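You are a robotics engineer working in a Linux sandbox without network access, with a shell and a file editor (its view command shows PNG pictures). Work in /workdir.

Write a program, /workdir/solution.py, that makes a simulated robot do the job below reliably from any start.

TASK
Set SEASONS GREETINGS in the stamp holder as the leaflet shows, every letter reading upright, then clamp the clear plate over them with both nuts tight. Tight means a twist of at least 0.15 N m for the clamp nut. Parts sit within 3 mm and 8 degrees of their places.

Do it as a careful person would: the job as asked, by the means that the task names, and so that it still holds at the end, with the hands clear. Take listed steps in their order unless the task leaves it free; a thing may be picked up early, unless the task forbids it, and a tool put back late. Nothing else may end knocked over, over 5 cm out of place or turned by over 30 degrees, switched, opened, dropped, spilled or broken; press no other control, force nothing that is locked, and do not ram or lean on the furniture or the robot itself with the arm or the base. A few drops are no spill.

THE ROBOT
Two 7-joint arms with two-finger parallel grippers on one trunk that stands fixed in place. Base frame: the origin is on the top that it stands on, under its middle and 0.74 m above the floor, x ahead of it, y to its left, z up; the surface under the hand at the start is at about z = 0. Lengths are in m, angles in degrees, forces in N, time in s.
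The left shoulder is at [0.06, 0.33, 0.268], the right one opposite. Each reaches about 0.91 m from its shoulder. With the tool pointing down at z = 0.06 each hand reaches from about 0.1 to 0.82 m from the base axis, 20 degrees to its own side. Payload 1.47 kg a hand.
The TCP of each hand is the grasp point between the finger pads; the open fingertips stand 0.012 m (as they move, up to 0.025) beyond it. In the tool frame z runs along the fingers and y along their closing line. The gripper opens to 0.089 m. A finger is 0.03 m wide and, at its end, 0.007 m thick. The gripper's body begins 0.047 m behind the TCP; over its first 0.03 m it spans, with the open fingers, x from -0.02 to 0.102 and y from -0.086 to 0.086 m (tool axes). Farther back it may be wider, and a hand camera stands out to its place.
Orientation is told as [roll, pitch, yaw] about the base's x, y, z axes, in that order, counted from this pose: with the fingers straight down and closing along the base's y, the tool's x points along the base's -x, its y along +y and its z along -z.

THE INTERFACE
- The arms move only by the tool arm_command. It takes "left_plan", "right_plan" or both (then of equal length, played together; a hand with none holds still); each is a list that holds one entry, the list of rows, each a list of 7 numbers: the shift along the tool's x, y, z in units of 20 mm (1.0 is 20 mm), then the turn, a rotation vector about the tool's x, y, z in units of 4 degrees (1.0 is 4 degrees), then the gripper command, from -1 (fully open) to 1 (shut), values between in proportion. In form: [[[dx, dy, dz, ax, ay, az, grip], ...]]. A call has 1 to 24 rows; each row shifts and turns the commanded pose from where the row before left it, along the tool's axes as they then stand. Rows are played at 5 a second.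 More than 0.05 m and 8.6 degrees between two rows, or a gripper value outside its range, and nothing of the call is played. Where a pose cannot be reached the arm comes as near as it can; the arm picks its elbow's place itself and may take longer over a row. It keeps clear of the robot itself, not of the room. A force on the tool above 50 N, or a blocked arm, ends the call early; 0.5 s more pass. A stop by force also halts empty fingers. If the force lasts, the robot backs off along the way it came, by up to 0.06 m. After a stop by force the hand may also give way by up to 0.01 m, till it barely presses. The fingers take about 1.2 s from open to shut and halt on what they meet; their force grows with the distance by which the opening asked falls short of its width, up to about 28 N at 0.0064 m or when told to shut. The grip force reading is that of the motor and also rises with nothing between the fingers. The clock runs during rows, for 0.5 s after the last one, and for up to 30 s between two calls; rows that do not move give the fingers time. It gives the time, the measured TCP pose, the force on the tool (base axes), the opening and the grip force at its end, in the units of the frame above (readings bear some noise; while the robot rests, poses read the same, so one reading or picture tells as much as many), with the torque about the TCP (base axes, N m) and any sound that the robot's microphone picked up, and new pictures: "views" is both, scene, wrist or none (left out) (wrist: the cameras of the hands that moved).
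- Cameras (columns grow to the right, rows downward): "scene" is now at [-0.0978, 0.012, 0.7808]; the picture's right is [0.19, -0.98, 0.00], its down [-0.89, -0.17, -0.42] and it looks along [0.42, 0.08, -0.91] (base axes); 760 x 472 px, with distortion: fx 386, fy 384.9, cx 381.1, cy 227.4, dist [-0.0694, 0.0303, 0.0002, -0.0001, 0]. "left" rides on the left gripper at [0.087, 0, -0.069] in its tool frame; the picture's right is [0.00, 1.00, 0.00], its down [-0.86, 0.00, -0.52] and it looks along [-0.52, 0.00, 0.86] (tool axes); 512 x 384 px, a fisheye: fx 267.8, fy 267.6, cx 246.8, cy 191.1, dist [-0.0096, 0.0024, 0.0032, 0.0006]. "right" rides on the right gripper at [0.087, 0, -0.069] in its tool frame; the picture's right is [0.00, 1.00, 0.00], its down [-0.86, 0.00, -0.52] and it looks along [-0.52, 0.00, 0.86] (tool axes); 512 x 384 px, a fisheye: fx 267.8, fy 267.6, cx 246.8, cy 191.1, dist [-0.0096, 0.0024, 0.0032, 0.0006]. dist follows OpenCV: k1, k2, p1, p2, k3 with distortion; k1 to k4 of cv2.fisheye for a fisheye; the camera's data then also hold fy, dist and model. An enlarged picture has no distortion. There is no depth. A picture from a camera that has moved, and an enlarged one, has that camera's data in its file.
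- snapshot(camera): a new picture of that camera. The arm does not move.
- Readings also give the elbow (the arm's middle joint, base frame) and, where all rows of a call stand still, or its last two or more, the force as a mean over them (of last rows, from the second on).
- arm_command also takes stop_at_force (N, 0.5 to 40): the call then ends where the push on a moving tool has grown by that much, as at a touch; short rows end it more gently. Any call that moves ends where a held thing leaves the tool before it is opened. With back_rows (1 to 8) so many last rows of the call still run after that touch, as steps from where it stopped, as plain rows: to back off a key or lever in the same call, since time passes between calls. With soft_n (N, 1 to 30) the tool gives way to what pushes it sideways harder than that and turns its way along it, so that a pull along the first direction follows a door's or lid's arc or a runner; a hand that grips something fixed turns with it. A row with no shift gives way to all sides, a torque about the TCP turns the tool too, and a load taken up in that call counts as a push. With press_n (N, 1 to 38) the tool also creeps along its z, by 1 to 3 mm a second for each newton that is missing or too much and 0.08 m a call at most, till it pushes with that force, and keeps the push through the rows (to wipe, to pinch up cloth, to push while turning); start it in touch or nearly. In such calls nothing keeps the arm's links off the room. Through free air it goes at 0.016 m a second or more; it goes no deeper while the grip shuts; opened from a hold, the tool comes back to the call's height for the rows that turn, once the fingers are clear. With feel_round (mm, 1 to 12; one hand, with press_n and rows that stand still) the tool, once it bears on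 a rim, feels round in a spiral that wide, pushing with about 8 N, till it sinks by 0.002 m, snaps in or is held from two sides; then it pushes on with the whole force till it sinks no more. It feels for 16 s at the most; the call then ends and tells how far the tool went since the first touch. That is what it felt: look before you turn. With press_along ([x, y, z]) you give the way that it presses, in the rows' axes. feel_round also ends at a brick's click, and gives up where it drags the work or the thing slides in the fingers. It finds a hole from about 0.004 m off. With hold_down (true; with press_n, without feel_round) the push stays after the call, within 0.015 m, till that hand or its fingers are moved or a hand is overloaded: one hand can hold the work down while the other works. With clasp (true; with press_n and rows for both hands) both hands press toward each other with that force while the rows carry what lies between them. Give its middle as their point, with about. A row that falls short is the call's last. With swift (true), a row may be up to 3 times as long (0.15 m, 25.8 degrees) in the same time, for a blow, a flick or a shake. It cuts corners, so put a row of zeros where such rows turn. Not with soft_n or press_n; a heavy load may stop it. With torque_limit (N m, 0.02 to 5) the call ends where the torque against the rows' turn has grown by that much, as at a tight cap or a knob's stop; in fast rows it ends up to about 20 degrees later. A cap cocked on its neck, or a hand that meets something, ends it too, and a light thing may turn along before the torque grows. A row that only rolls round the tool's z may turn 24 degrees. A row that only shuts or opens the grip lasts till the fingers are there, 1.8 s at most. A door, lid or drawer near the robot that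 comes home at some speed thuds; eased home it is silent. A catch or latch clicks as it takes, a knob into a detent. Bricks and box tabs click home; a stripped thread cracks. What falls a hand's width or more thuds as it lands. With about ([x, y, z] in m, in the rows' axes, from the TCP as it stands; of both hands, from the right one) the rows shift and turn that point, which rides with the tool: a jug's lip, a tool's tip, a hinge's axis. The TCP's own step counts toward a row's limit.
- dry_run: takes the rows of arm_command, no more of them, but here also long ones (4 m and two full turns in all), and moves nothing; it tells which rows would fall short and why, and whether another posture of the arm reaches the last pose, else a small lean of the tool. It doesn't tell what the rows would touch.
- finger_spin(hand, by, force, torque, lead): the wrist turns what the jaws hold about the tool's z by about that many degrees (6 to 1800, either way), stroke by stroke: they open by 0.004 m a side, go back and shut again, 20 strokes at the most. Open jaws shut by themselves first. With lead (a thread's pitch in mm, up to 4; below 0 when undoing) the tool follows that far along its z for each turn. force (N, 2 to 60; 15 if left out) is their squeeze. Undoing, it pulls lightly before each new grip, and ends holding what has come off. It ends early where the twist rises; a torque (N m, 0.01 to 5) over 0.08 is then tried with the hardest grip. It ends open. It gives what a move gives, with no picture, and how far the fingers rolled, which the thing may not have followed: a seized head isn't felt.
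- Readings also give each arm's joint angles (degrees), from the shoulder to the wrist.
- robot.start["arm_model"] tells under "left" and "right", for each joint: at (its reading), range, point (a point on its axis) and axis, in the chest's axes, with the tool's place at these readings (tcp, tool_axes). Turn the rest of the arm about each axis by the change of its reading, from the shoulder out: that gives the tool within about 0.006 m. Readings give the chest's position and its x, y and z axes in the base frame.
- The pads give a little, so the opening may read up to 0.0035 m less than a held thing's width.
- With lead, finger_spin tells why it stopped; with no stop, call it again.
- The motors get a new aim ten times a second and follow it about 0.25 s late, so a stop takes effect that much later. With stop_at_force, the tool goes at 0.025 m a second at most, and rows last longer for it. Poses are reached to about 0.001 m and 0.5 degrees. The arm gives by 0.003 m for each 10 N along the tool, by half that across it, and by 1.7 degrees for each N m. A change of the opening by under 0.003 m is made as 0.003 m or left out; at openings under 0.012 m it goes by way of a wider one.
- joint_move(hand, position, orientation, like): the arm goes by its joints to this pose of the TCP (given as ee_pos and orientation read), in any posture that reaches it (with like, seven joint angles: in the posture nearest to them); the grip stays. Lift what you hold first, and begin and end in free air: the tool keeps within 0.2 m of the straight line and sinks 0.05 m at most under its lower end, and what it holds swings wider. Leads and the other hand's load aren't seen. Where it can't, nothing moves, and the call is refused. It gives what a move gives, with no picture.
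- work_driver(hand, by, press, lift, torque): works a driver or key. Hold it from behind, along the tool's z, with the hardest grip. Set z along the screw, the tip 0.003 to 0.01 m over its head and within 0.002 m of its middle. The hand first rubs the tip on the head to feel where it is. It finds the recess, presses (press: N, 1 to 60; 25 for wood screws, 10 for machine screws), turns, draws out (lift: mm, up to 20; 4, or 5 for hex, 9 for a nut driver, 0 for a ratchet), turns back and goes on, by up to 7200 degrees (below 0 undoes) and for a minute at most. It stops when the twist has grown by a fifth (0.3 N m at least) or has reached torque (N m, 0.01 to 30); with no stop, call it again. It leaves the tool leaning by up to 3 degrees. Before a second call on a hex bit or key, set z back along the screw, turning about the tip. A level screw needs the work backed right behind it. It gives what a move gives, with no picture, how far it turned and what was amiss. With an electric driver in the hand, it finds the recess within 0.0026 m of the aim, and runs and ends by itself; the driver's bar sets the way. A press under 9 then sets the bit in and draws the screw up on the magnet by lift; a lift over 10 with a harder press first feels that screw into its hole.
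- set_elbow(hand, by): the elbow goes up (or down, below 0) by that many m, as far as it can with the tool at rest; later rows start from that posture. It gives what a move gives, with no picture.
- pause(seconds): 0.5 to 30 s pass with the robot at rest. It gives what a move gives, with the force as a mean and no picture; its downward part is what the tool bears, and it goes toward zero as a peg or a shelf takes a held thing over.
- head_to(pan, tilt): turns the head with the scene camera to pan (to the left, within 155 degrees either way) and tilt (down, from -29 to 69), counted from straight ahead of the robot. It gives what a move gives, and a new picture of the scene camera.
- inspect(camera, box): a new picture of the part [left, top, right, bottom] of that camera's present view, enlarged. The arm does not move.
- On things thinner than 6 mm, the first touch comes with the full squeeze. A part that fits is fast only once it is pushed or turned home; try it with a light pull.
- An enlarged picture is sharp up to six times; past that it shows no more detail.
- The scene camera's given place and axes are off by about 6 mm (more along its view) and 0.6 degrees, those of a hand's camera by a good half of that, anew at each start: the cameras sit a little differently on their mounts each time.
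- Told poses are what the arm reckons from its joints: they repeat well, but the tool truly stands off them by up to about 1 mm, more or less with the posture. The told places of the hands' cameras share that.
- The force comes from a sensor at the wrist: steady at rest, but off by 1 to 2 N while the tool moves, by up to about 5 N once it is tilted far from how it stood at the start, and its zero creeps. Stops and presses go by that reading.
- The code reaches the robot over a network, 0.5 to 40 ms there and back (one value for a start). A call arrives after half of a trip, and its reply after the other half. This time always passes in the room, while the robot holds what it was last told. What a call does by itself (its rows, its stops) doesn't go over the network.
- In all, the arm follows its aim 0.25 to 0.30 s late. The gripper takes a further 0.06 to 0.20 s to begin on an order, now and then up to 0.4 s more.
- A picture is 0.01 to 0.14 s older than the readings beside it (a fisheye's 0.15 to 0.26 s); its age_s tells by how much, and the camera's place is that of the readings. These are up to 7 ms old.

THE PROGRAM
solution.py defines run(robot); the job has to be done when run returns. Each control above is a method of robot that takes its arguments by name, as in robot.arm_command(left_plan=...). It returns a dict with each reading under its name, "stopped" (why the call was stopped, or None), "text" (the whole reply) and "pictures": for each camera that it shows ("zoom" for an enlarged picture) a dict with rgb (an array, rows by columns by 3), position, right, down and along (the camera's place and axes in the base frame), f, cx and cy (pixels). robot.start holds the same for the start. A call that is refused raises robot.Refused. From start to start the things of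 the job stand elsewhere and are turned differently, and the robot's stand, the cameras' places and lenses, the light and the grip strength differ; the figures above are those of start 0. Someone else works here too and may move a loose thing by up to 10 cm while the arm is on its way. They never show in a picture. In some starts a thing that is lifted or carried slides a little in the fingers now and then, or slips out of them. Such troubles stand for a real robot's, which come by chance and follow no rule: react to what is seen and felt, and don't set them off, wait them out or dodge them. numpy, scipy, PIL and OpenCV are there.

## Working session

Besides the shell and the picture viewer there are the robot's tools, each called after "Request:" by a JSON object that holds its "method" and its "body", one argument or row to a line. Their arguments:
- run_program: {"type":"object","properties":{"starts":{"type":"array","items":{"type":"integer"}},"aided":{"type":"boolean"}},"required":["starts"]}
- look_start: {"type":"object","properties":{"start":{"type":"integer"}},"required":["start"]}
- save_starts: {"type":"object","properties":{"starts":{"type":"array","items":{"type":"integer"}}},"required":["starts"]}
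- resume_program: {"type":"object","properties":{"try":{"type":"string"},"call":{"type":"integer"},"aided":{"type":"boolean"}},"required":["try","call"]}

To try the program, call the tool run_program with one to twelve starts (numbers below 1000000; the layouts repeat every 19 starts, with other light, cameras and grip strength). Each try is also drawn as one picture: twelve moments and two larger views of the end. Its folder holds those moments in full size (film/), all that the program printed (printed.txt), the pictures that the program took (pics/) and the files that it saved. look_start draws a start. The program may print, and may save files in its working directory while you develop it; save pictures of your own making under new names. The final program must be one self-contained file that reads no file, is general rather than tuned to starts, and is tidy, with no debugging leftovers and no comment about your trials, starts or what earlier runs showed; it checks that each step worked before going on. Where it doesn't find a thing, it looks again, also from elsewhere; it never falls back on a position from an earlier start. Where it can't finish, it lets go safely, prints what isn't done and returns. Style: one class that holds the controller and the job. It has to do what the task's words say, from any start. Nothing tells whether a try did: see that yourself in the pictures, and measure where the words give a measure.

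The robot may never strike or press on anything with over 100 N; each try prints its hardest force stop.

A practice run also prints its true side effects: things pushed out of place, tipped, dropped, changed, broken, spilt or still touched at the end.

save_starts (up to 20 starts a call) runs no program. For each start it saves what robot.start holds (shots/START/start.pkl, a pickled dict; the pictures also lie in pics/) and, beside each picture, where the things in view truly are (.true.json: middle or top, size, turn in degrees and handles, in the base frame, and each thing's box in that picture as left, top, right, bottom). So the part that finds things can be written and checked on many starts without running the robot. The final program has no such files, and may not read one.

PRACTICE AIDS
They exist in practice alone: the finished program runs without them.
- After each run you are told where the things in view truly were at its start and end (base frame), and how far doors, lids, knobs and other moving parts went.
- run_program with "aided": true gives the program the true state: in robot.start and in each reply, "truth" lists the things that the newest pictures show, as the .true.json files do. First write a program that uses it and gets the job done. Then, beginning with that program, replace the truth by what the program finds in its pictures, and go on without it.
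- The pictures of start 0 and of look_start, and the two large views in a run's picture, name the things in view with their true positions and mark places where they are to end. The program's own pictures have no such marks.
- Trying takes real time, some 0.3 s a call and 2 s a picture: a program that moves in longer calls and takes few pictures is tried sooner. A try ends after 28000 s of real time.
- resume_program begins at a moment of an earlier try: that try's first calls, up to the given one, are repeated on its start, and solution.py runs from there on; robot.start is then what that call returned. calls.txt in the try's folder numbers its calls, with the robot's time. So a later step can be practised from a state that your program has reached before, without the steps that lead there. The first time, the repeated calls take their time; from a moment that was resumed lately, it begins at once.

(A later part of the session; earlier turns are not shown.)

```bash
cd /workdir; cat src/e_arm.py src/f_robot.py src/g_survey.py
```

```text
# ---------------------------------------------------------------------------------- kinematics

def arm_geometry(model, reading):
    """An arm's joints and tool in the base frame, at the joint readings that its model is told for."""
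    chest = np.eye(4)
    chest[:3, :3] = np.transpose(reading["chest axes"])
    chest[:3, 3] = np.multiply(reading["chest position"], 1000)
    tool = frame(np.multiply(model["tcp"], 1000))
    tool[:3, :3] = Rotation.from_matrix(np.transpose(model["tool_axes"])).as_matrix()
    return SimpleNamespace(points=moved(chest, np.multiply(model["point"], 1000)),
                           axes=unit(np.array(model["axis"]) @ chest[:3, :3].T), tool=chest @ tool,
                           at=np.array(model["at"]), limits=np.array(model["range"]).T)


def forward(arm, angles):
    """For each row of joint angles: the tool's pose, and a point on and the axis of every joint."""
    motion = np.tile(np.eye(4), (len(angles), 1, 1))
    points, axes = [], []
    for point, axis, turns in zip(arm.points, arm.axes, np.radians(angles - arm.at).T):
        points.append(motion[:, :3, :3] @ point + motion[:, :3, 3])
        axes.append(motion[:, :3, :3] @ axis)
        step = np.tile(np.eye(4), (len(angles), 1, 1))
        step[:, :3, :3] = Rotation.from_rotvec(turns[:, None] * axis).as_matrix()
        step[:, :3, 3] = point - step[:, :3, :3] @ point
        motion = motion @ step
    return motion @ arm.tool, np.stack(points, axis=1), np.stack(axes, axis=1)


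def solve(arm, poses):
    """Joint angles with the elbow straight up for each pose, and how far they are from the limits."""
    out = poses[:, :3, 3] - 250 * poses[:, :3, 2] - arm.points[0]
    bearing = np.degrees(np.arctan2(out[:, 1], out[:, 0]))
    yaw = np.degrees(np.arctan2(-poses[:, 0, 1], poses[:, 1, 1]))
    sense = np.sign(arm.axes[0, 2])
    angles = np.tile([0.0, -10, 0, 125, 0, 60, 0], (len(poses), 1))
    angles[:, 0], angles[:, 6] = sense * bearing, sense * (bearing - yaw) - 180
    free = [0, 1, 3, 4, 5, 6]
    for _ in range(30):
        tools, points, axes = forward(arm, angles)
        turn = np.radians(rotation_vector(poses @ inverse(tools)))
        error = np.hstack([(poses - tools)[:, :3, 3] / 300, turn])
        miss = np.linalg.norm(error, axis=1)
        if miss.max() < 1e-3:
            break
        sway = np.concatenate([np.cross(axes, tools[:, None, :3, 3] - points) / 300, axes], axis=2)[:, free]
        step = np.degrees(np.linalg.solve(sway @ sway.transpose(0, 2, 1) + 1e-3 * np.eye(6),
                                          sway @ error[..., None])[..., 0])
        angles[:, free] += step * 20 / np.maximum(np.abs(step).max(axis=1, keepdims=True), 20)
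    angles[:, 6] = (angles[:, 6] + 180) % 360 - 180
    slack = np.minimum(angles - arm.limits[0], arm.limits[1] - angles).min(axis=1)
    slack = np.minimum.reduce([slack, angles[:, 3] - 35, angles[:, 5] - 12, 110 - np.abs(angles[:, 4])])
    return angles, np.where(miss < 5e-3, slack, -100)


def arm_solids(arm, angles, carried):
    """For each row of joint angles: boxes round the elbow, forearm and wrist, and those the tool carries."""
    tools, points, _ = forward(arm, angles)
    elbow, wrist = points[:, 3], points[:, 5]
    middles = np.stack([elbow, (2 * elbow + wrist) / 3, (elbow + 2 * wrist) / 3, wrist, points[:, 6]], axis=1)
    cubes = np.array([np.diag([half, half, half, 1.0]) for half in (80, 70, 60, 55, 48)])
    return np.concatenate([placed(np.tile(cubes, (len(angles), 1, 1, 1)), middles),
                           tools[:, None] @ carried], axis=1)


def path_is_free(arm, stops, carried, obstacles, margin):
    """Does the arm keep that distance, or what it has at either end, while its joints turn from stop to stop?"""
    path = np.vstack([np.linspace(start, end, 2 + int(np.abs(end - start).max() / 1.5))
                      for start, end in zip(stops, stops[1:])])
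    solids = arm_solids(arm, path, carried)
    for members in (solids[:, :-len(carried)], solids[:, -len(carried):]):
        room = clearance(members, obstacles, margin)
        if room.min() < min(room[0], room[-1]) - 2:
            return False
    return True


def routes(start, end, haven):
    """Lists of poses that lead from start to end, the shortest first."""
    yield [end]
    for height in (30, 70, 150):
        yield [raised(between(start, end, 0.5), height), end]
        yield [raised(start, height), raised(end, height), end]
    for height, shift in itertools.product((0, 60), ((0, 0), (-60, 0), (60, 0), (0, 70), (0, -70))):
        aside = frame((*shift, height))
        yield [aside @ start, aside @ end, end]
        yield [aside @ start, haven, aside @ end, end]
    yield [haven, end]


def grip_merit(tools, widths, obstacles):
    """How good these tool poses are to grip or let go at: upright and with room to spare is best."""
    room = np.full(len(tools), -1.0)
    for width in np.unique(widths):
        chosen = (widths == width) & (tilt(tools) > 110)
        room[chosen] = clearance(tools[chosen, None] @ gripper_solids(width, PLAY), obstacles, 4)
    lean = 180 - tilt(tools)
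    return np.where(room > 1.2, 0.12 * room - 0.03 * np.sqrt(lean) - 0.012 * np.maximum(lean - 45, 0), -np.inf)


def skewed(part, turn):
    """A part's grips, turned about the plumb line through its middle: the pads then meet its edges."""
    kind = KINDS[part.kind]
    middle = frame(np.mean(kind.marks, axis=0))
    poses = middle @ frame(turn=turn * part.pose[2, :3]) @ inverse(middle) @ kind.grips.poses
    return SimpleNamespace(**{**vars(kind.grips), "poses": poses, "widths": kind.grips.widths + abs(turn) / 8})


def promising_pairs(table, merit, goals, floors, count=9000):
    """Pairs of a grip and a goal that would do on a bare mat: the best of each family of grips in turn."""
    on_mat = np.array([raised(goal, MAT_TOP - floor) for goal, floor in zip(goals, floors)])
    _, firsts, attitudes = np.unique(on_mat[:, 2].round(2) + 0.0, axis=0, return_index=True, return_inverse=True)
    grips, tried = (grid.ravel() for grid in np.meshgrid(np.flatnonzero(np.isfinite(merit)), np.arange(len(firsts))))
    merit = merit[grips] + grip_merit(on_mat[firsts[tried]] @ table.poses[grips], table.widths[grips],
                                      boxes((-999, 999, -999, 999, -50, MAT_TOP)))
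    families = table.families[grips]
    order = np.lexsort((-merit, families))
    order = order[np.isfinite(merit[order])]
    rank = np.arange(len(order)) - np.searchsorted(families[order], families[order])
    order = order[np.lexsort((-merit[order], rank))][:count * len(firsts) // len(goals)]
    pairs, chosen = np.nonzero(tried[order, None] == attitudes.ravel())
    return grips[order[pairs]], goals[chosen]


def other_hand(hand):
    return HANDS[1 - HANDS.index(hand)]


# ------------------------------------------------------------------------------------- the job

ATTEMPTS = 20


class Mishap(Exception):
    """A step did not work out."""


class NoWay(Mishap):
    """A hand can't get to a pose."""


class StampJob:
    """Drives the robot and does the job."""

    def __init__(self, robot):
        self.robot = robot
        self.reading = dict(robot.start)
        self.lenses = robot.start["pictures"]
        self.arms = {hand: arm_geometry(robot.start["arm_model"][hand], robot.start) for hand in HANDS}
        self.aims = {hand: self.tool(hand) for hand in HANDS}
        self.openings = {hand: self.width(hand) for hand in HANDS}
        self.mounts = dict.fromkeys(self.lenses, np.eye(4))
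        self.jig = self.leaflet = None
        self.parts = []
        self.held = None
        self.prepared = self.clamped = self.stalled = False
        self.failed_grips = []
        self.doubted_points = []
        self.lying_spots = []

    # ---- readings

    def call(self, control, **arguments):
        try:
            reply = getattr(self.robot, control)(**arguments)
        except self.robot.Refused as refusal:
            raise Mishap(f"{control} was refused: {refusal}") from None
        self.reading.update(reply)
        return reply

    def tool(self, hand):
        pose = frame(np.multiply(self.reading[hand + "_ee_pos"], 1000))
        pose[:3, :3] = Rotation.from_euler("xyz", self.reading[hand + "_orientation"], degrees=True).as_matrix()
        return pose @ TOOL_DOWN

    def joints(self, hand):
        return np.array(self.reading[hand + "_joint angles"])

    def width(self, hand):
        return 1000 * self.reading[hand + "_gripper_width"]

    # ---- what is in the way

    def furniture(self):
        if self.leaflet is None:
            return np.vstack([TRUNK_SOLIDS, JIG_SOLIDS[:1]])
        return np.vstack([TRUNK_SOLIDS, self.jig @ JIG_SOLIDS, self.jig @ ROOM_SOLIDS, self.leaflet @ LEAFLET_SOLIDS])

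    def obstacles(self, apart_from=None):
        return np.vstack([self.furniture()] + [solids_of(part) for part in self.parts if part is not apart_from])

    def carried(self, hand):
        """The gripper and what it holds, in the tool's frame."""
        solids = gripper_solids(self.width(hand))
        if self.held is not None and self.held.hand == hand:
            solids = np.vstack([solids, inverse(self.held.grip) @ KINDS[self.held.part.kind].solids])
        return solids

    # ---- moves

    def play(self, hand, rows, **options):
        """Play rows of shifts and turns; tells whether they ran to their end."""
        grip = float(np.clip(1 - 2 * self.openings[hand] / WIDEST, -1, 1))
        rows = [[*(np.asarray(row, float) / (20, 20, 20, 4, 4, 4)).tolist(), grip] for row in rows]
        return all(not self.call("arm_command", **{hand + "_plan": [rows[start:start + 24]]}, **options)["stopped"]
                   for start in range(0, len(rows), 24))

    def glide(self, hand, target, step=15, **options):
        """Go straight to a pose and come to rest; tells whether the hand got there."""
        way = inverse(placed(self.tool(hand), self.aims[hand][:3, 3])) @ target
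        count = max(1, math.ceil(np.linalg.norm(way[:3, 3]) / step), math.ceil(angle(way, np.eye(4)) / 5))
        turn = rotation_vector(way) / count
        rows = [np.r_[way[:3, 3] @ frame(turn=done * turn)[:3, :3] / count, turn] for done in range(count)]
        free = self.play(hand, rows + [STILL], **options)
        self.aims[hand] = target if free and distance(self.tool(hand), target) < 1.5 else self.tool(hand)
        return free and distance(self.tool(hand), target) < 4 and angle(self.tool(hand), target) < 4

    def rise(self, hand, height):
        """Go straight up, as far as the trunk leaves room."""
        tool, steps = self.tool(hand), np.arange(0, height + 1, 5)
        room = clearance(np.array([raised(tool, step) @ self.carried(hand) for step in steps]), TRUNK_SOLIDS, 15)
        self.glide(hand, raised(tool, steps[np.logical_and.accumulate(room > room[0] - 2)][-1]))

    def spin(self, hand, by, **options):
        """Turn the nut between the fingers down its stud; gives how far they rolled till the twist rose."""
        reply = self.call("finger_spin", hand=hand, by=float(by), force=15, lead=PITCH, **options)
        self.aims[hand], self.openings[hand] = self.tool(hand), self.width(hand)
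        if reply["stopped"] and "twist" not in reply["stopped"]:
            raise Mishap(f"a nut could not be turned: {reply['stopped']}")
        return reply["fingers rolled"]

    def set_fingers(self, hand, opening):
        self.openings[hand] = opening
        self.play(hand, [STILL])

    def swing(self, hand, pose, like):
        """Go to a pose by the joints; tells whether the robot took the order."""
        orientation = Rotation.from_matrix((pose @ TOOL_DOWN)[:3, :3]).as_euler("xyz", degrees=True)
        try:
            stopped = self.call("joint_move", hand=hand, position=(pose[:3, 3] / 1000).tolist(),
                                orientation=orientation.tolist(), like=like.tolist())["stopped"]
        except Mishap:
            return False
        self.aims[hand] = self.tool(hand) if stopped else pose
        if stopped:
            raise Mishap(f"the {hand} hand was stopped on its way")
        return True

    def travel(self, hand, target):
        """Go to a pose on the first of several routes that is free."""
        arm, other = self.arms[hand], other_hand(hand)
        obstacles = np.vstack([self.obstacles(self.held and self.held.part),
                               arm_solids(self.arms[other], self.joints(other)[None], self.carried(other))[0]])
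        refusals = 0
        for margin, route in itertools.product((32, 14), routes(self.tool(hand), target, PARKED[hand])):
            angles, slack = solve(arm, np.array(route))
            stops = [self.joints(hand), *angles]
            if slack.min() > 0 and path_is_free(arm, stops, self.carried(hand), obstacles, margin):
                if all(self.swing(hand, pose, like) for pose, like in zip(route, angles)):
                    return
                refusals += 1
                if refusals == 5:
                    break
        raise NoWay(f"the {hand} hand has no free way")

    def park(self, hand):
        if distance(self.tool(hand), PARKED[hand]) > 10 or angle(self.tool(hand), PARKED[hand]) > 10:
            self.travel(hand, PARKED[hand])

    def reach(self, hand, target, descent=0):
        """Bring one hand to rest at a pose, at last straight down by the descent, with the other one out of its way."""
        self.park(other_hand(hand))
        if distance(self.tool(hand), target) > 10 or angle(self.tool(hand), target) > 10:
            self.travel(hand, raised(target, descent))
        if not self.glide(hand, target):
            raise Mishap(f"the {hand} hand was stopped on its way")

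    # ---- pictures

    def look(self, camera, points, half, apart_from=None):
        """An enlarged view that shows this much to each side of a point, or of several."""
        lens = self.lenses[camera]
        pose = (self.tool(camera) @ HAND_CAMERA if camera in HANDS else camera_pose(lens)) @ self.mounts[camera]
        sides = np.array([(1, 0, 0), (-1, 0, 0), (0, 1, 0), (0, -1, 0)]) * (1, 1 if camera in HANDS else 0.62, 0)
        local = (moved(inverse(pose), points).reshape(-1, 1, 3) + half * sides).reshape(-1, 3)
        off_axis = np.hypot(local[:, 0], local[:, 1]) + 1e-9
        spread = np.arctan2(off_axis, local[:, 2]) / off_axis if camera in HANDS else 1 / local[:, 2]
        pixels = local[:, :2] * spread[:, None] * lens["f"] + (lens["cx"], lens["cy"])
        size = np.array(lens["rgb"].shape[1::-1])
        box = np.r_[np.clip(pixels.min(axis=0), 0, size - 30), np.clip(pixels.max(axis=0), 30, size)]
        picture = self.call("inspect", camera=camera, box=np.round(box).astype(int).tolist())["pictures"]["zoom"]
        blockers = [self.tool(camera) @ grown(gripper_solids(self.width(camera))[:4], 0.3)] if camera in HANDS else []
        if self.prepared:
            blockers += [grown(self.jig @ JIG_SOLIDS[[1, 2, 5, 6]], -3), grown(self.leaflet @ LEAFLET_SOLIDS, -3)]
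            blockers += [solids_of(part) for part in self.parts if part.kind == "peg" and part is not apart_from]
        return SimpleNamespace(image=picture["rgb"].astype(np.float32), pose=pose,
                               f=picture["f"], centre=np.array([picture["cx"], picture["cy"]]),
                               blockers=np.vstack([np.zeros((0, 4, 4))] + blockers))

    # ---- getting to know the table

    def prepare(self):
        """Find the holder and the leaflet, and use the holder to calibrate the cameras."""
        for hand in HANDS:
            self.park(hand)
        for pan, down in ((0, 62), (15, 55), (-15, 55), (0, 69)):
            self.lenses = {**self.lenses, **self.call("head_to", pan=pan, tilt=down)["pictures"]}
            wide = self.look("scene", np.array([370, 0, 0]), 400)
            seen = find_holder(wide, brown_bars(wide, HOLDER_TOP, 248))
            if seen is not None:
                break
        else:
            raise Mishap("the holder is not in sight")
        self.jig = levelled(placed(seen, along_sight(wide, seen[:3, 3], 0)))
        self.note_leaflet(wide)
        self.mounts = dict.fromkeys(self.lenses, np.eye(4))
        self.jig = self.calibrate_hand("left")
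        second = self.calibrate_hand("right")
        if distance(self.jig, second) > 3:
            raise Mishap("the hands' cameras do not agree on where the holder is")
        self.jig = between(self.jig, second, 0.5)
        self.park_both()
        view = self.look("scene", moved(self.jig, (0, 0, HOLDER_TOP)), 190)
        seen = find_holder(view, [self.jig])
        if seen is None:
            raise Mishap("the head camera has lost the holder")
        mount, _ = calibrate([view], HOLDER_SHAPE, [seen], self.jig, (5, 5, 8, 0.6, 0.6, 0.6), (0.01,) * 6)
        self.mounts["scene"] = self.mounts["scene"] @ mount
        self.note_leaflet(self.look("scene", np.array([370, 0, 0]), 400))
        self.prepared = True

    def park_both(self):
        for hand in sorted(HANDS, key=lambda hand: self.tool(hand)[2, 3]):
            self.park(hand)

    def note_leaflet(self, view):
        self.leaflet = find_leaflet(view, self.jig)
        if self.leaflet is None:
            raise Mishap("the leaflet is not in sight")

    def calibrate_hand(self, hand):
        """Find how a hand's camera sits on it; gives the jig's pose as that hand sees it."""
        self.set_fingers(hand, 16 + PLAY)
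        views, seen = [], []
        for yaw, shift in itertools.product((90, -90), (-70, 20)):
            self.reach(hand, self.jig @ frame((0, 0, 170), (0, 0, yaw)) @ TOOL_DOWN @ frame((shift, 0, 0)))
            views.append(self.look(hand, moved(self.jig, (0, 0, HOLDER_TOP)), 125))
            seen.append(find_holder(views[-1], [self.jig]))
        if any(pose is None for pose in seen):
            raise Mishap(f"the {hand} camera does not show the holder")
        mount, jig = calibrate(views, HOLDER_SHAPE, seen, self.jig, (5, 5, 5, 0.6, 0.6, 0.6), (20, 20, 0.01, 0.01, 0.01, 3))
        self.mounts[hand] = self.mounts[hand] @ mount
        return jig

    def missing(self, kind):
        return sum(place.kind == kind for place in PLACES) - sum(part.kind == kind for part in self.parts)

    def occupant(self, place):
        """The part that sits in a place the right way, or None; a nut may be anywhere on its stud."""
        goal = self.jig @ place.pose
        turns = (0, 180) if place.letter == "S" else right_turns(place)
        shift, turn = (10, 20) if place.kind == "nut" else (2.5, 8)
        for part in self.parts:
            if ((part.kind, part.letter) == (place.kind, place.letter) and distance(part.pose, goal) < shift
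                    and min(angle(part.pose, pose) for pose in turned_about(goal, turns)) < turn):
                return part
        return None

    def note(self, view, part):
        """Add a part that a view shows, unless it is known already."""
        part.pose = rested(view, self.jig, part, 60)
        rivals = [other for other in self.parts if other.kind == part.kind]
        if self.missing(part.kind) and all(distance(part.pose, other.pose) > 11 for other in rivals):
            self.parts.append(part)

    def doubt(self, pose):
        return 0.1 * sum(np.linalg.norm(pose[:2, 3] - point[:2]) < 20 for point in self.doubted_points)

    def note_parts(self, views):
        """Add the parts that these views show clearly; gives the likely ones that they show less well."""
        found = [(support - self.doubt(part.pose), view, part) for view in views
                 for finder in (find_standing_pegs, find_nuts, find_plates) for support, part in finder(view)]
        for support, view, part in sorted(found, key=lambda entry: -entry[0]):
            if support > 0.5:
                self.note(view, part)
        tried, corners = [], None
        while self.missing("peg") and len(tried) < 14:
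            if corners is None:
                known = [solids_of(part)[:1 if part.kind == "plate" else 3] for part in self.parts]
                known = grown(np.vstack(known + [self.jig @ JIG_SOLIDS[[7, 8]]]), 1)
                corners = sorted(((strength, index, point, rest) for index, rest in
                                  enumerate(without(view, known) for view in views)
                                  for strength, point in wooden_corners(rest)), key=lambda entry: entry[0])
            if not corners:
                break
            _, index, point, rest = corners.pop()
            if not any(index == other and np.linalg.norm(point - spot) < 8 for other, spot in tried):
                tried.append((index, point))
                pose, support = find_fallen_peg(rest, point)
                found.append((support - self.doubt(pose), rest, new_part("peg", pose)))
                if found[-1][0] > 0.72:
                    self.note(*found[-1][1:])
                    corners = None
        return found

    def batches_of_views(self):
        """Views of the mat, of the table round it and, if the job has stalled, into the head's blind spots."""
        for xs, ys in (((130, 315, 500), (-320, 0, 320)), ((-40, 680), (-320, 0, 320)), ((130, 315, 500), (-570, 600))):
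            yield [self.look("scene", np.array([x, y, MAT_TOP]), 190) for x in xs for y in ys]
        for hand, side in zip(HANDS, (1, -1)) if self.stalled else ():
            views = []
            for x, y, yaw in ((230, 60, 180), (290, 230, 180), (300, 380, 180), (420, 270, 0), (420, 90, 0)):
                tool = frame((x, side * y, 210), (0, 0, yaw + side * 20)) @ TOOL_DOWN
                try:
                    self.reach(hand, tool)
                except Mishap:
                    continue
                views.append(self.look(hand, moved(tool, (-60, 0, 190)), 130))
            yield views

    def survey(self):
        """Find the loose parts, looking farther afield while some are missing."""
        self.parts = [part for part in self.parts if part.fixed]
        self.park_both()
        found = []
        for views in self.batches_of_views():
            found += self.note_parts(views)
            if not any(map(self.missing, KINDS)):
                break
        for support, view, part in sorted(found, key=lambda entry: -entry[0]):
            if support > (0.35 if self.stalled else 0.6):
                self.note(view, part)
        self.stalled = True
```

```bash
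cd /workdir; cat src/h_plan.py src/i_handle.py src/j_job.py
```

```text
    # ---- planning

    def free_spots(self, part, shunned):
        """Some roomy spots on the mat and the racks, well apart from one another and from the shunned boxes."""
        obstacles = self.obstacles(part)
        tops = corners_of(obstacles)[..., 2].max(axis=1)
        chosen = []
        for points, count in ((MAT_SPOTS, 8), (RACK_SPOTS, 4)):
            spots = np.array([self.jig @ frame(point) for point in points])
            standing = (spots @ boxes((-8, 8, -8, 8, 0, 35)))[:, None]
            room = clearance(standing, obstacles[tops > spots[0, 2, 3] + 1], 32)
            nearest = np.min([np.linalg.norm(spots[:, :2, 3] - arm.points[0, :2], axis=1)
                              for arm in self.arms.values()], axis=0)
            merit = room - 0.01 * distance(spots, part.pose) - 0.3 * np.maximum(280 - nearest, 0)
            merit[(room < 14) | (clearance(standing, shunned, 60) < 60)] = -np.inf
            for _ in range(count):
                if np.isfinite(merit.max()):
                    chosen.append(spots[np.argmax(merit)])
                    merit[distance(spots, chosen[-1]) < 65] = -np.inf
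        return chosen

    def plan(self, part, goals, table):
        """The best hand, grip and goal to take a part to one of some poses, or None."""
        if not goals:
            return None
        obstacles, goals = self.obstacles(part), np.array(goals)
        picks = part.pose @ table.poses
        merit = table.holds + grip_merit(picks, table.widths, obstacles)
        merit += 0.2 * np.any([angle(picks, self.tool(hand)) < 12 for hand in HANDS], axis=0)
        grips, goals = promising_pairs(table, merit, goals, floor_under(self.jig, goals[:, :3, 3]))
        puts = goals @ table.poses[grips]
        merit = merit[grips] + grip_merit(puts, table.widths[grips], obstacles)
        best, found = -np.inf, None
        order = np.argsort(-merit)[:np.isfinite(merit).sum()]
        for start in range(0, len(order), 250):
            batch = order[start:start + 250]
            for hand in HANDS:
                total = merit[batch] + self.arm_merit(hand, picks[grips[batch]], puts[batch], obstacles)
                if total.max() > best:
                    best, index = total.max(), batch[np.argmax(total)]
                    found = SimpleNamespace(part=part, hand=hand, grip=table.poses[grips[index]],
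                                            width=table.widths[grips[index]], goal=goals[index], place=None)
            if found is not None:
                break
        return found

    def arm_merit(self, hand, picks, puts, obstacles):
        """How well an arm gets to these pairs of tool poses."""
        arm, other = self.arms[hand], self.arms[other_hand(hand)]
        parked = arm_solids(other, solve(other, PARKED[other_hand(hand)][None])[0], gripper_solids(40))[0]
        back = frame((0, 0, -STANDOFF))
        angles, slack = solve(arm, np.vstack([picks @ back, picks, raised(puts, 60), puts]))
        room = clearance(arm_solids(arm, angles, gripper_solids(0)[-3:]), np.vstack([obstacles, parked]), 5)
        angles, slack, room = angles.reshape(4, -1, 7), slack.reshape(4, -1).min(axis=0), room.reshape(4, -1).min(axis=0)
        turns = np.abs(np.diff([np.tile(self.joints(hand), (len(picks), 1)), *angles], axis=0)).max(axis=2)
        stretch = np.maximum(np.linalg.norm(picks[:, :2, 3] - arm.points[0, :2], axis=1) - 500, 0)
        merit = 0.005 * np.minimum(slack, 25) - 0.0005 * turns.sum(axis=0) - 0.002 * stretch
        for failed in (pose for name, pose in self.failed_grips if name == hand):
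            merit -= 0.3 * ((distance(picks, failed) < 25) & (angle(picks, failed) < 20))
        return np.where((slack > 5) & (room > 3) & (turns[1] < 40) & (turns[3] < 40), merit, -np.inf)

    def plan_aside(self, part, shunned=np.zeros((0, 4, 4))):
        """A plan that sets a part down on a free spot, upright if it can be done.

        Else a nut is let go at a slant from which it settles flat, or the part is laid on its side.
        """
        kind = KINDS[part.kind]
        if part.kind == "plate":
            rails = self.jig @ frame(PLATE_REST)
            free = clearance(raised(rails, 3) @ kind.solids[None], self.obstacles(part), 2)[0] > 1
            return self.plan(part, turned_about(rails, (0, 180)) if free else [], kind.grips)
        spots = [pose for spot in self.free_spots(part, shunned) for pose in turned_about(spot, range(0, 360, 30))]
        if not spots:
            return None
        plan = self.plan(part, [raised(spot, kind.foot) for spot in spots], kind.grips)
        if plan is None and part.kind == "nut":
            slanting = [spot @ frame((0, 0, 11), (0, 30, 0)) for spot in spots[:48]]
            plan = self.plan(part, [pose for goal in slanting for pose in turned_about(goal, kind.turns)], kind.grips)
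        for skew, lying in itertools.product((0, 12, -12, 20, -20), kind.lying):
            plan = plan or self.plan(part, self.lying_goals(part, spots, lying), skewed(part, skew))
        return plan

    def lying_goals(self, part, spots, lying):
        """New ways to lay a part on its side, where a slanting hand has most room to take it and stand it up."""
        kind, obstacles = KINDS[part.kind], self.obstacles(part)
        spots = [spot for spot in spots if all(distance(spot, used) > 30 for used in self.lying_spots)] or spots
        slanting = [frame(tip, (0, lean, 0)) @ frame((0, 0, FINGERTIP), (0, 0, turn)) @ TOOL_DOWN
                    for turn in (0, 180) for tip, lean in (((9, 0, 16), 40), ((-2, 0, 14), 53))]
        tools = np.array([spot @ tool for spot in spots for tool in slanting])
        merit = grip_merit(tools, np.full(len(tools), kind.fine_grips.widths[0]), obstacles)
        merit += np.max([self.arm_merit(hand, tools, tools, obstacles) for hand in HANDS], axis=0)
        merit = np.maximum(merit, -3).reshape(-1, 2, 2).sum(axis=2).max(axis=1)
        best = np.argsort(-merit)[:min(np.sum(merit > merit.max() - 1), 40)]
        return [pose for index in best for pose in turned_about(spots[index] @ lying, kind.turns)]

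    def plan_for(self, place):
        """The next move that brings a fitting part nearer to a place."""
        goals = turned_about(self.jig @ place.pose, right_turns(place))
        loose = [part for part in self.parts if not part.fixed]
        fitting = [part for part in loose if part.kind == place.kind and part.letter in (place.letter, None)]
        fitting.sort(key=lambda part: (part.letter is None, tilt(part.pose) > 8, min(
            distance(part.pose, self.tool(hand)) for hand in HANDS)))
        needed = goals[0] @ KINDS[place.kind].solids
        for part in loose:
            if part.kind != "plate" and clearance(solids_of(part)[None], needed, 2)[0] < 2:
                return self.plan_aside(part, needed)
        for part in fitting:
            plan = self.plan(part, goals, KINDS[part.kind].fine_grips)
            if plan is not None:
                plan.place = place
            if plan := plan or self.plan_aside(part):
                return plan
        for part in fitting:
            needed = solids_of(part)
            if part.kind == "plate":
                needed = np.vstack([needed, self.jig @ frame(PLATE_REST) @ PLATE_SOLIDS])
            rooms = clearance(np.array([solids_of(other)[:2] for other in loose]), needed, 45)
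            for room, other in sorted(zip(rooms, loose), key=lambda entry: entry[0]):
                if other is not part and room < 45 and (plan := self.plan_aside(other, needed)):
                    return plan
        return None

    # ---- handling parts

    def measure(self, hand, part):
        """Look at a part from close by and correct what is known of it."""
        kind = KINDS[part.kind]
        marks = moved(part.pose, kind.marks)
        middle = marks.mean(axis=0)
        view = self.look(hand, marks, 40, part)
        shape = LETTER_SHAPES.get(part.letter, kind.shape)
        turns = (0, -2, 2) if part.kind == "plate" else (0, -8, 8)
        pose, support = locate(view, shape, turned_about(part.pose, turns), 12, (4, 4, 3, 6, 6, 6), part.kind, count=3)
        if part.kind == "nut":
            pose, support = find_nut(view, middle)
            pose = min(turned_about(pose, range(0, 360, 3)), key=lambda turned: angle(turned, part.pose))
        elif part.kind == "peg" and support < 0.65:
            pose, support = max((pose, support), find_fallen_peg(view, middle), key=lambda fit: fit[1])
        if support < 0.5:
            self.doubted_points.append(middle)
            raise Mishap(f"a {part.kind} is not where it was seen")
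        part.pose = pose
        if part.kind == "plate":
            return
        square = squared(pose, 7)
        if square is not None:
            part.pose = square
        if part.kind == "peg":
            letter, pose, score = read_letter(view, part.pose @ frame((0, 0, 8)), LETTERS_SQUARE, 4)
            if tilt(part.pose) > 8:
                part.letter = None
            elif score > 0.8:
                part.letter, part.pose = letter, pose
        part.pose = rested(view, self.jig, part, 6 if square is not None and tilt(square) > 8 else 2.5)
        if square is not None:
            part.pose, _ = fit_shape(view, LETTER_SHAPES.get(part.letter, kind.shape), part.pose, (1.2, 0.8, 0.6),
                                     (1, 1, 0.4, 0.1, 0.1, 3))

    def open_for(self, plan):
        if abs(self.openings[plan.hand] - plan.width - PLAY) > 1:
            self.set_fingers(plan.hand, plan.width + PLAY)

    def approach(self, plan):
        """Bring the open fingers round a part."""
        hand, target = plan.hand, plan.part.pose @ plan.grip
        self.open_for(plan)
        self.failed_grips.append((hand, target))
        if not (self.glide(hand, target @ frame((0, 0, -22)))
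                and self.glide(hand, target, step=4, stop_at_force=5)):
            raise Mishap(f"the fingers met something on their way to a {plan.part.kind}")

    def pick(self, plan):
        hand, part = plan.hand, plan.part
        self.approach(plan)
        self.held = SimpleNamespace(hand=hand, part=part, grip=inverse(part.pose) @ self.tool(hand), width=plan.width,
                                    origin=self.tool(hand))
        self.set_fingers(hand, 0)
        self.check_hold()
        self.failed_grips.pop()
        self.rise(hand, 70)
        self.check_hold()

    def holds(self):
        return self.held is not None and -4.5 < self.width(self.held.hand) - self.held.width < 2

    def check_hold(self):
        if not self.holds():
            raise Mishap(f"the {self.held.part.kind} is not between the fingers")

    def height_over(self, goal):
        """How high the held part is over a pose."""
        return (self.tool(self.held.hand) @ inverse(self.held.grip) - goal)[2, 3]

    def holder_shape(self):
        """The holder's edges with those of the letters that are set."""
        heads = [square_edges(*place.pose[:2, 3], 7.6, 7.6, PEG_SEAT + 7.9, 4) for place in LETTER_PLACES
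                 if self.occupant(place) is not None]
        studs = [side_edges((0, y, PLATE_SEAT + 1), 3, STUD_TOP - PLATE_SEAT - 2, 1) for y in STUDS]
        return np.vstack([HOLDER_SHAPE[0], *heads, *studs]), ()

    def sight_held(self, goal, in_holder):
        """Measure how the held part sits in the fingers; gives the goal as the same picture shows it."""
        hand, part = self.held.hand, self.held.part
        kind, tool = KINDS[part.kind], self.tool(hand)
        expected = tool @ inverse(self.held.grip)
        view = self.look(hand, np.vstack([moved(expected, kind.marks), moved(goal, kind.marks)]), 40, part)
        poses = [placed(frame(turn=turn * tool[:3, 1]) @ expected, expected[:3, 3]) for turn in range(-30, 31, 6)]
        shape = LETTER_SHAPES.get(part.letter, kind.shape)
        pose, support = fit_shape(view, shape, expected, (1.5, 1, 0.7, 0.5), (0.4, 0.5, 0.5, 0.6, 2, 0.6), axes=tool)
        if support < 0.7 or distance(pose, expected) > 1.2:
            for sigmas in ((0.5, 0.5, 5, 0.6, 3, 0.6), (4, 0.5, 5, 0.6, 15, 0.6)):
                again = locate(view, shape, poses, 10, sigmas, part.kind, anchor=expected, axes=tool)
                if again[1] > support + 0.04:
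                    pose, support = again
        if support < 0.35:
            raise Mishap(f"the {part.kind} can't be made out in the fingers")
        self.held.grip = inverse(pose) @ tool
        if not in_holder:
            return goal
        view.blockers = np.vstack([view.blockers, grown(pose @ kind.solids[:1 if part.kind == "plate" else 3], 0.5)])
        jig, support = fit_shape(view, self.holder_shape(), self.jig, (2.5, 1.8, 1.2, 0.8, 0.6), (2, 2, 0.6, 0.05, 0.05, 0.3))
        if support < 0.1:
            raise Mishap("the holder can't be made out")
        return jig @ inverse(self.jig) @ goal

    def put(self, plan):
        hand, part = plan.hand, plan.part
        entry = KINDS[part.kind].entry if plan.place else 0
        aside = frame(self.jig[:3, :3] @ KINDS[part.kind].lookout)
        for _ in range(3):
            self.reach(hand, aside @ raised(plan.goal, entry + 20) @ self.held.grip, 30)
            self.check_hold()
            before = self.held.grip
            goal = self.sight_held(plan.goal, plan.place is not None)
            if distance(before, self.held.grip) < 2.5 and angle(before, self.held.grip) < 4:
                break
        if part.kind == "plate":
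            self.glide(hand, raised(goal, entry + 20) @ self.held.grip)
        self.glide(hand, raised(goal, entry + 4) @ self.held.grip)
        if plan.place:
            self.insert(goal)
        else:
            self.glide(hand, raised(goal, -1.5) @ self.held.grip, step=2, stop_at_force=4)
        if plan.place and part.kind == "nut":
            self.run_down(goal)
        self.let_go(hand, plan.width)
        part.pose, self.stalled = goal, False
        if tilt(goal) > 60:
            self.lying_spots.append(goal)
        self.measure(hand, part)

    def insert(self, goal):
        """Lower the held part into its place, and feel for the way in if a rim stops it."""
        hand, kind = self.held.hand, KINDS[self.held.part.kind]
        self.glide(hand, raised(goal, -1.5) @ self.held.grip, step=2, stop_at_force=kind.push)
        if self.height_over(goal) > kind.caught:
            self.play(hand, [STILL] * 3, press_n=10, feel_round=3)
            self.aims[hand] = self.tool(hand)
        self.check_hold()
        if self.height_over(goal) > kind.caught:
            raise Mishap(f"the {self.held.part.kind} does not go in")

    def run_down(self, goal):
        """Screw the held nut down its stud till it nearly bears on the plate."""
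        hand, left = self.held.hand, (self.height_over(goal) - 0.8) * 360 / PITCH
        self.held = None
        for by in (left / 2, left / 2):
            if self.spin(hand, by) < by - 20:
                break

    def let_go(self, hand, width):
        self.held = None
        self.set_fingers(hand, width + PLAY)
        self.glide(hand, self.tool(hand) @ frame((0, 0, -STANDOFF)))

    def stand_over(self, plan):
        """Bring the open hand to where it sees the part that it is to take."""
        self.open_for(plan)
        self.reach(plan.hand, plan.part.pose @ plan.grip @ frame((0, 0, -STANDOFF)))

    # ---- the steps of the job

    def fill(self, place):
        """Bring a fitting part into a place, by as many moves as it takes."""
        measured = []
        for _ in range(24):
            part = self.occupant(place)
            if part is not None:
                part.fixed = True
                return
            plan = self.plan_for(place)
            if plan is None:
                raise Mishap(f"no {place.letter or place.kind} can be taken")
            looks = sum(part is plan.part for part in measured)
            tool, lookout = self.tool(plan.hand), plan.part.pose @ plan.grip @ frame((0, 0, -STANDOFF))
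            if not (looks and distance(tool, lookout) < 20 and angle(tool, lookout) < 20):
                try:
                    self.stand_over(plan)
                except NoWay:
                    self.failed_grips.append((plan.hand, plan.part.pose @ plan.grip))
                    continue
                if looks < 3:
                    self.measure(plan.hand, plan.part)
                    measured.append(plan.part)
                    continue
            measured.clear()
            self.pick(plan)
            self.put(plan)
        raise Mishap(f"no {place.letter or place.kind} came into its place")

    def check_letters(self):
        """Read all letters in the holder once more, from close by where the head camera leaves a doubt."""
        self.park_both()
        view = self.look("scene", moved(self.jig, (0, 0, PEG_SEAT)), 130)
        for place in LETTER_PLACES:
            part = self.occupant(place)
            letter, pose, score = read_letter(view, raised(part.pose, 8), LETTERS_SQUARE, 8)
            if letter == part.letter and score > 0.75 and (letter in "INOS" or angle(pose, part.pose) < 45):
                continue
            part.fixed = False
            hand = HANDS[int(place.pose[1, 3] < 0)]
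            self.reach(hand, self.jig @ raised(place.pose, 70) @ frame(turn=(0, 0, 90)) @ TOOL_DOWN)
            self.measure(hand, part)
            if self.occupant(place) is None:
                raise Mishap(f"the {place.letter} is no longer in its place")
            part.fixed = True

    def tighten(self, place):
        """Try a nut with the test twist, then turn it on; tells whether it was tight already."""
        nut = self.occupant(place)
        plan = self.plan(nut, [nut.pose], KINDS["nut"].fine_grips)
        if plan is None:
            raise Mishap("a nut can't be reached")
        nut.fixed = False
        self.stand_over(plan)
        self.measure(plan.hand, nut)
        if self.occupant(place) is None:
            raise Mishap("a nut is not on its stud")
        nut.fixed = True
        self.approach(plan)
        self.failed_grips.pop()
        self.set_fingers(plan.hand, 0)
        self.play(plan.hand, [(0, 0, 0, 0, 0, 3)] * 8, torque_limit=TEST_TWIST)
        was_tight = "torque" in (self.reading["stopped"] or "") and nut.pose[2, 3] < NUT_SEAT + 2.5
        self.spin(plan.hand, 180 + np.clip(nut.pose[2, 3] - NUT_SEAT - 1, 0, 4) * 360 / PITCH, torque=FULL_TWIST)
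        self.let_go(plan.hand, plan.width)
        return was_tight

    def clamp(self):
        """Tighten the nuts by turns, so that the plate stays level, till both are found tight."""
        before = False
        for place in NUT_PLACES * 7:
            was_tight = self.tighten(place)
            if before and was_tight:
                self.clamped = True
                return
            before = was_tight
        raise Mishap("the nuts do not get tight")

    def work(self):
        """Do whatever is left of the job."""
        if not self.prepared:
            self.prepare()
        self.survey()
        if self.occupant(PLATE_PLACE) is None:
            for place in LETTER_PLACES:
                self.fill(place)
            self.check_letters()
        for place in (PLATE_PLACE, *NUT_PLACES):
            self.fill(place)
        if not self.clamped:
            self.clamp()
        self.park_both()

    def put_back(self):
        """Lower the held part to where it was taken from or, with no way there, straight down."""
        hand, origin = self.held.hand, self.held.origin
        try:
            if distance(self.tool(hand), origin) > 10:
                self.rise(hand, 40)
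                self.reach(hand, raised(origin, 25), 30)
        except Mishap:
            origin = raised(self.tool(hand), -self.tool(hand)[2, 3])
        self.glide(hand, origin, step=2, stop_at_force=4)

    def recover(self):
        """Put back what is held and draw the fingers out of the work."""
        with contextlib.suppress(Mishap):
            if self.holds():
                self.put_back()
        with contextlib.suppress(Mishap):
            if self.held is not None:
                self.let_go(self.held.hand, self.held.width)
            for hand in HANDS:
                if self.tool(hand)[2, 3] < 110:
                    self.glide(hand, self.tool(hand) @ frame((0, 0, -STANDOFF)))

    def undone(self):
        open_places = [place for place in PLACES if self.jig is None or self.occupant(place) is None]
        return [f"set the {place.letter or place.kind}" for place in open_places] + ["tighten the nuts"] * (not self.clamped)

    def run(self):
        for _ in range(ATTEMPTS):
            try:
                self.work()
                print("The letters are set and the plate is clamped.")
                return
            except (Mishap, ValueError) as mishap:
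                print("Trouble:", mishap)
                self.recover()
        print("Not done:", ", ".join(self.undone()) or "draw the hands back")


def run(robot):
    StampJob(robot).run()
```

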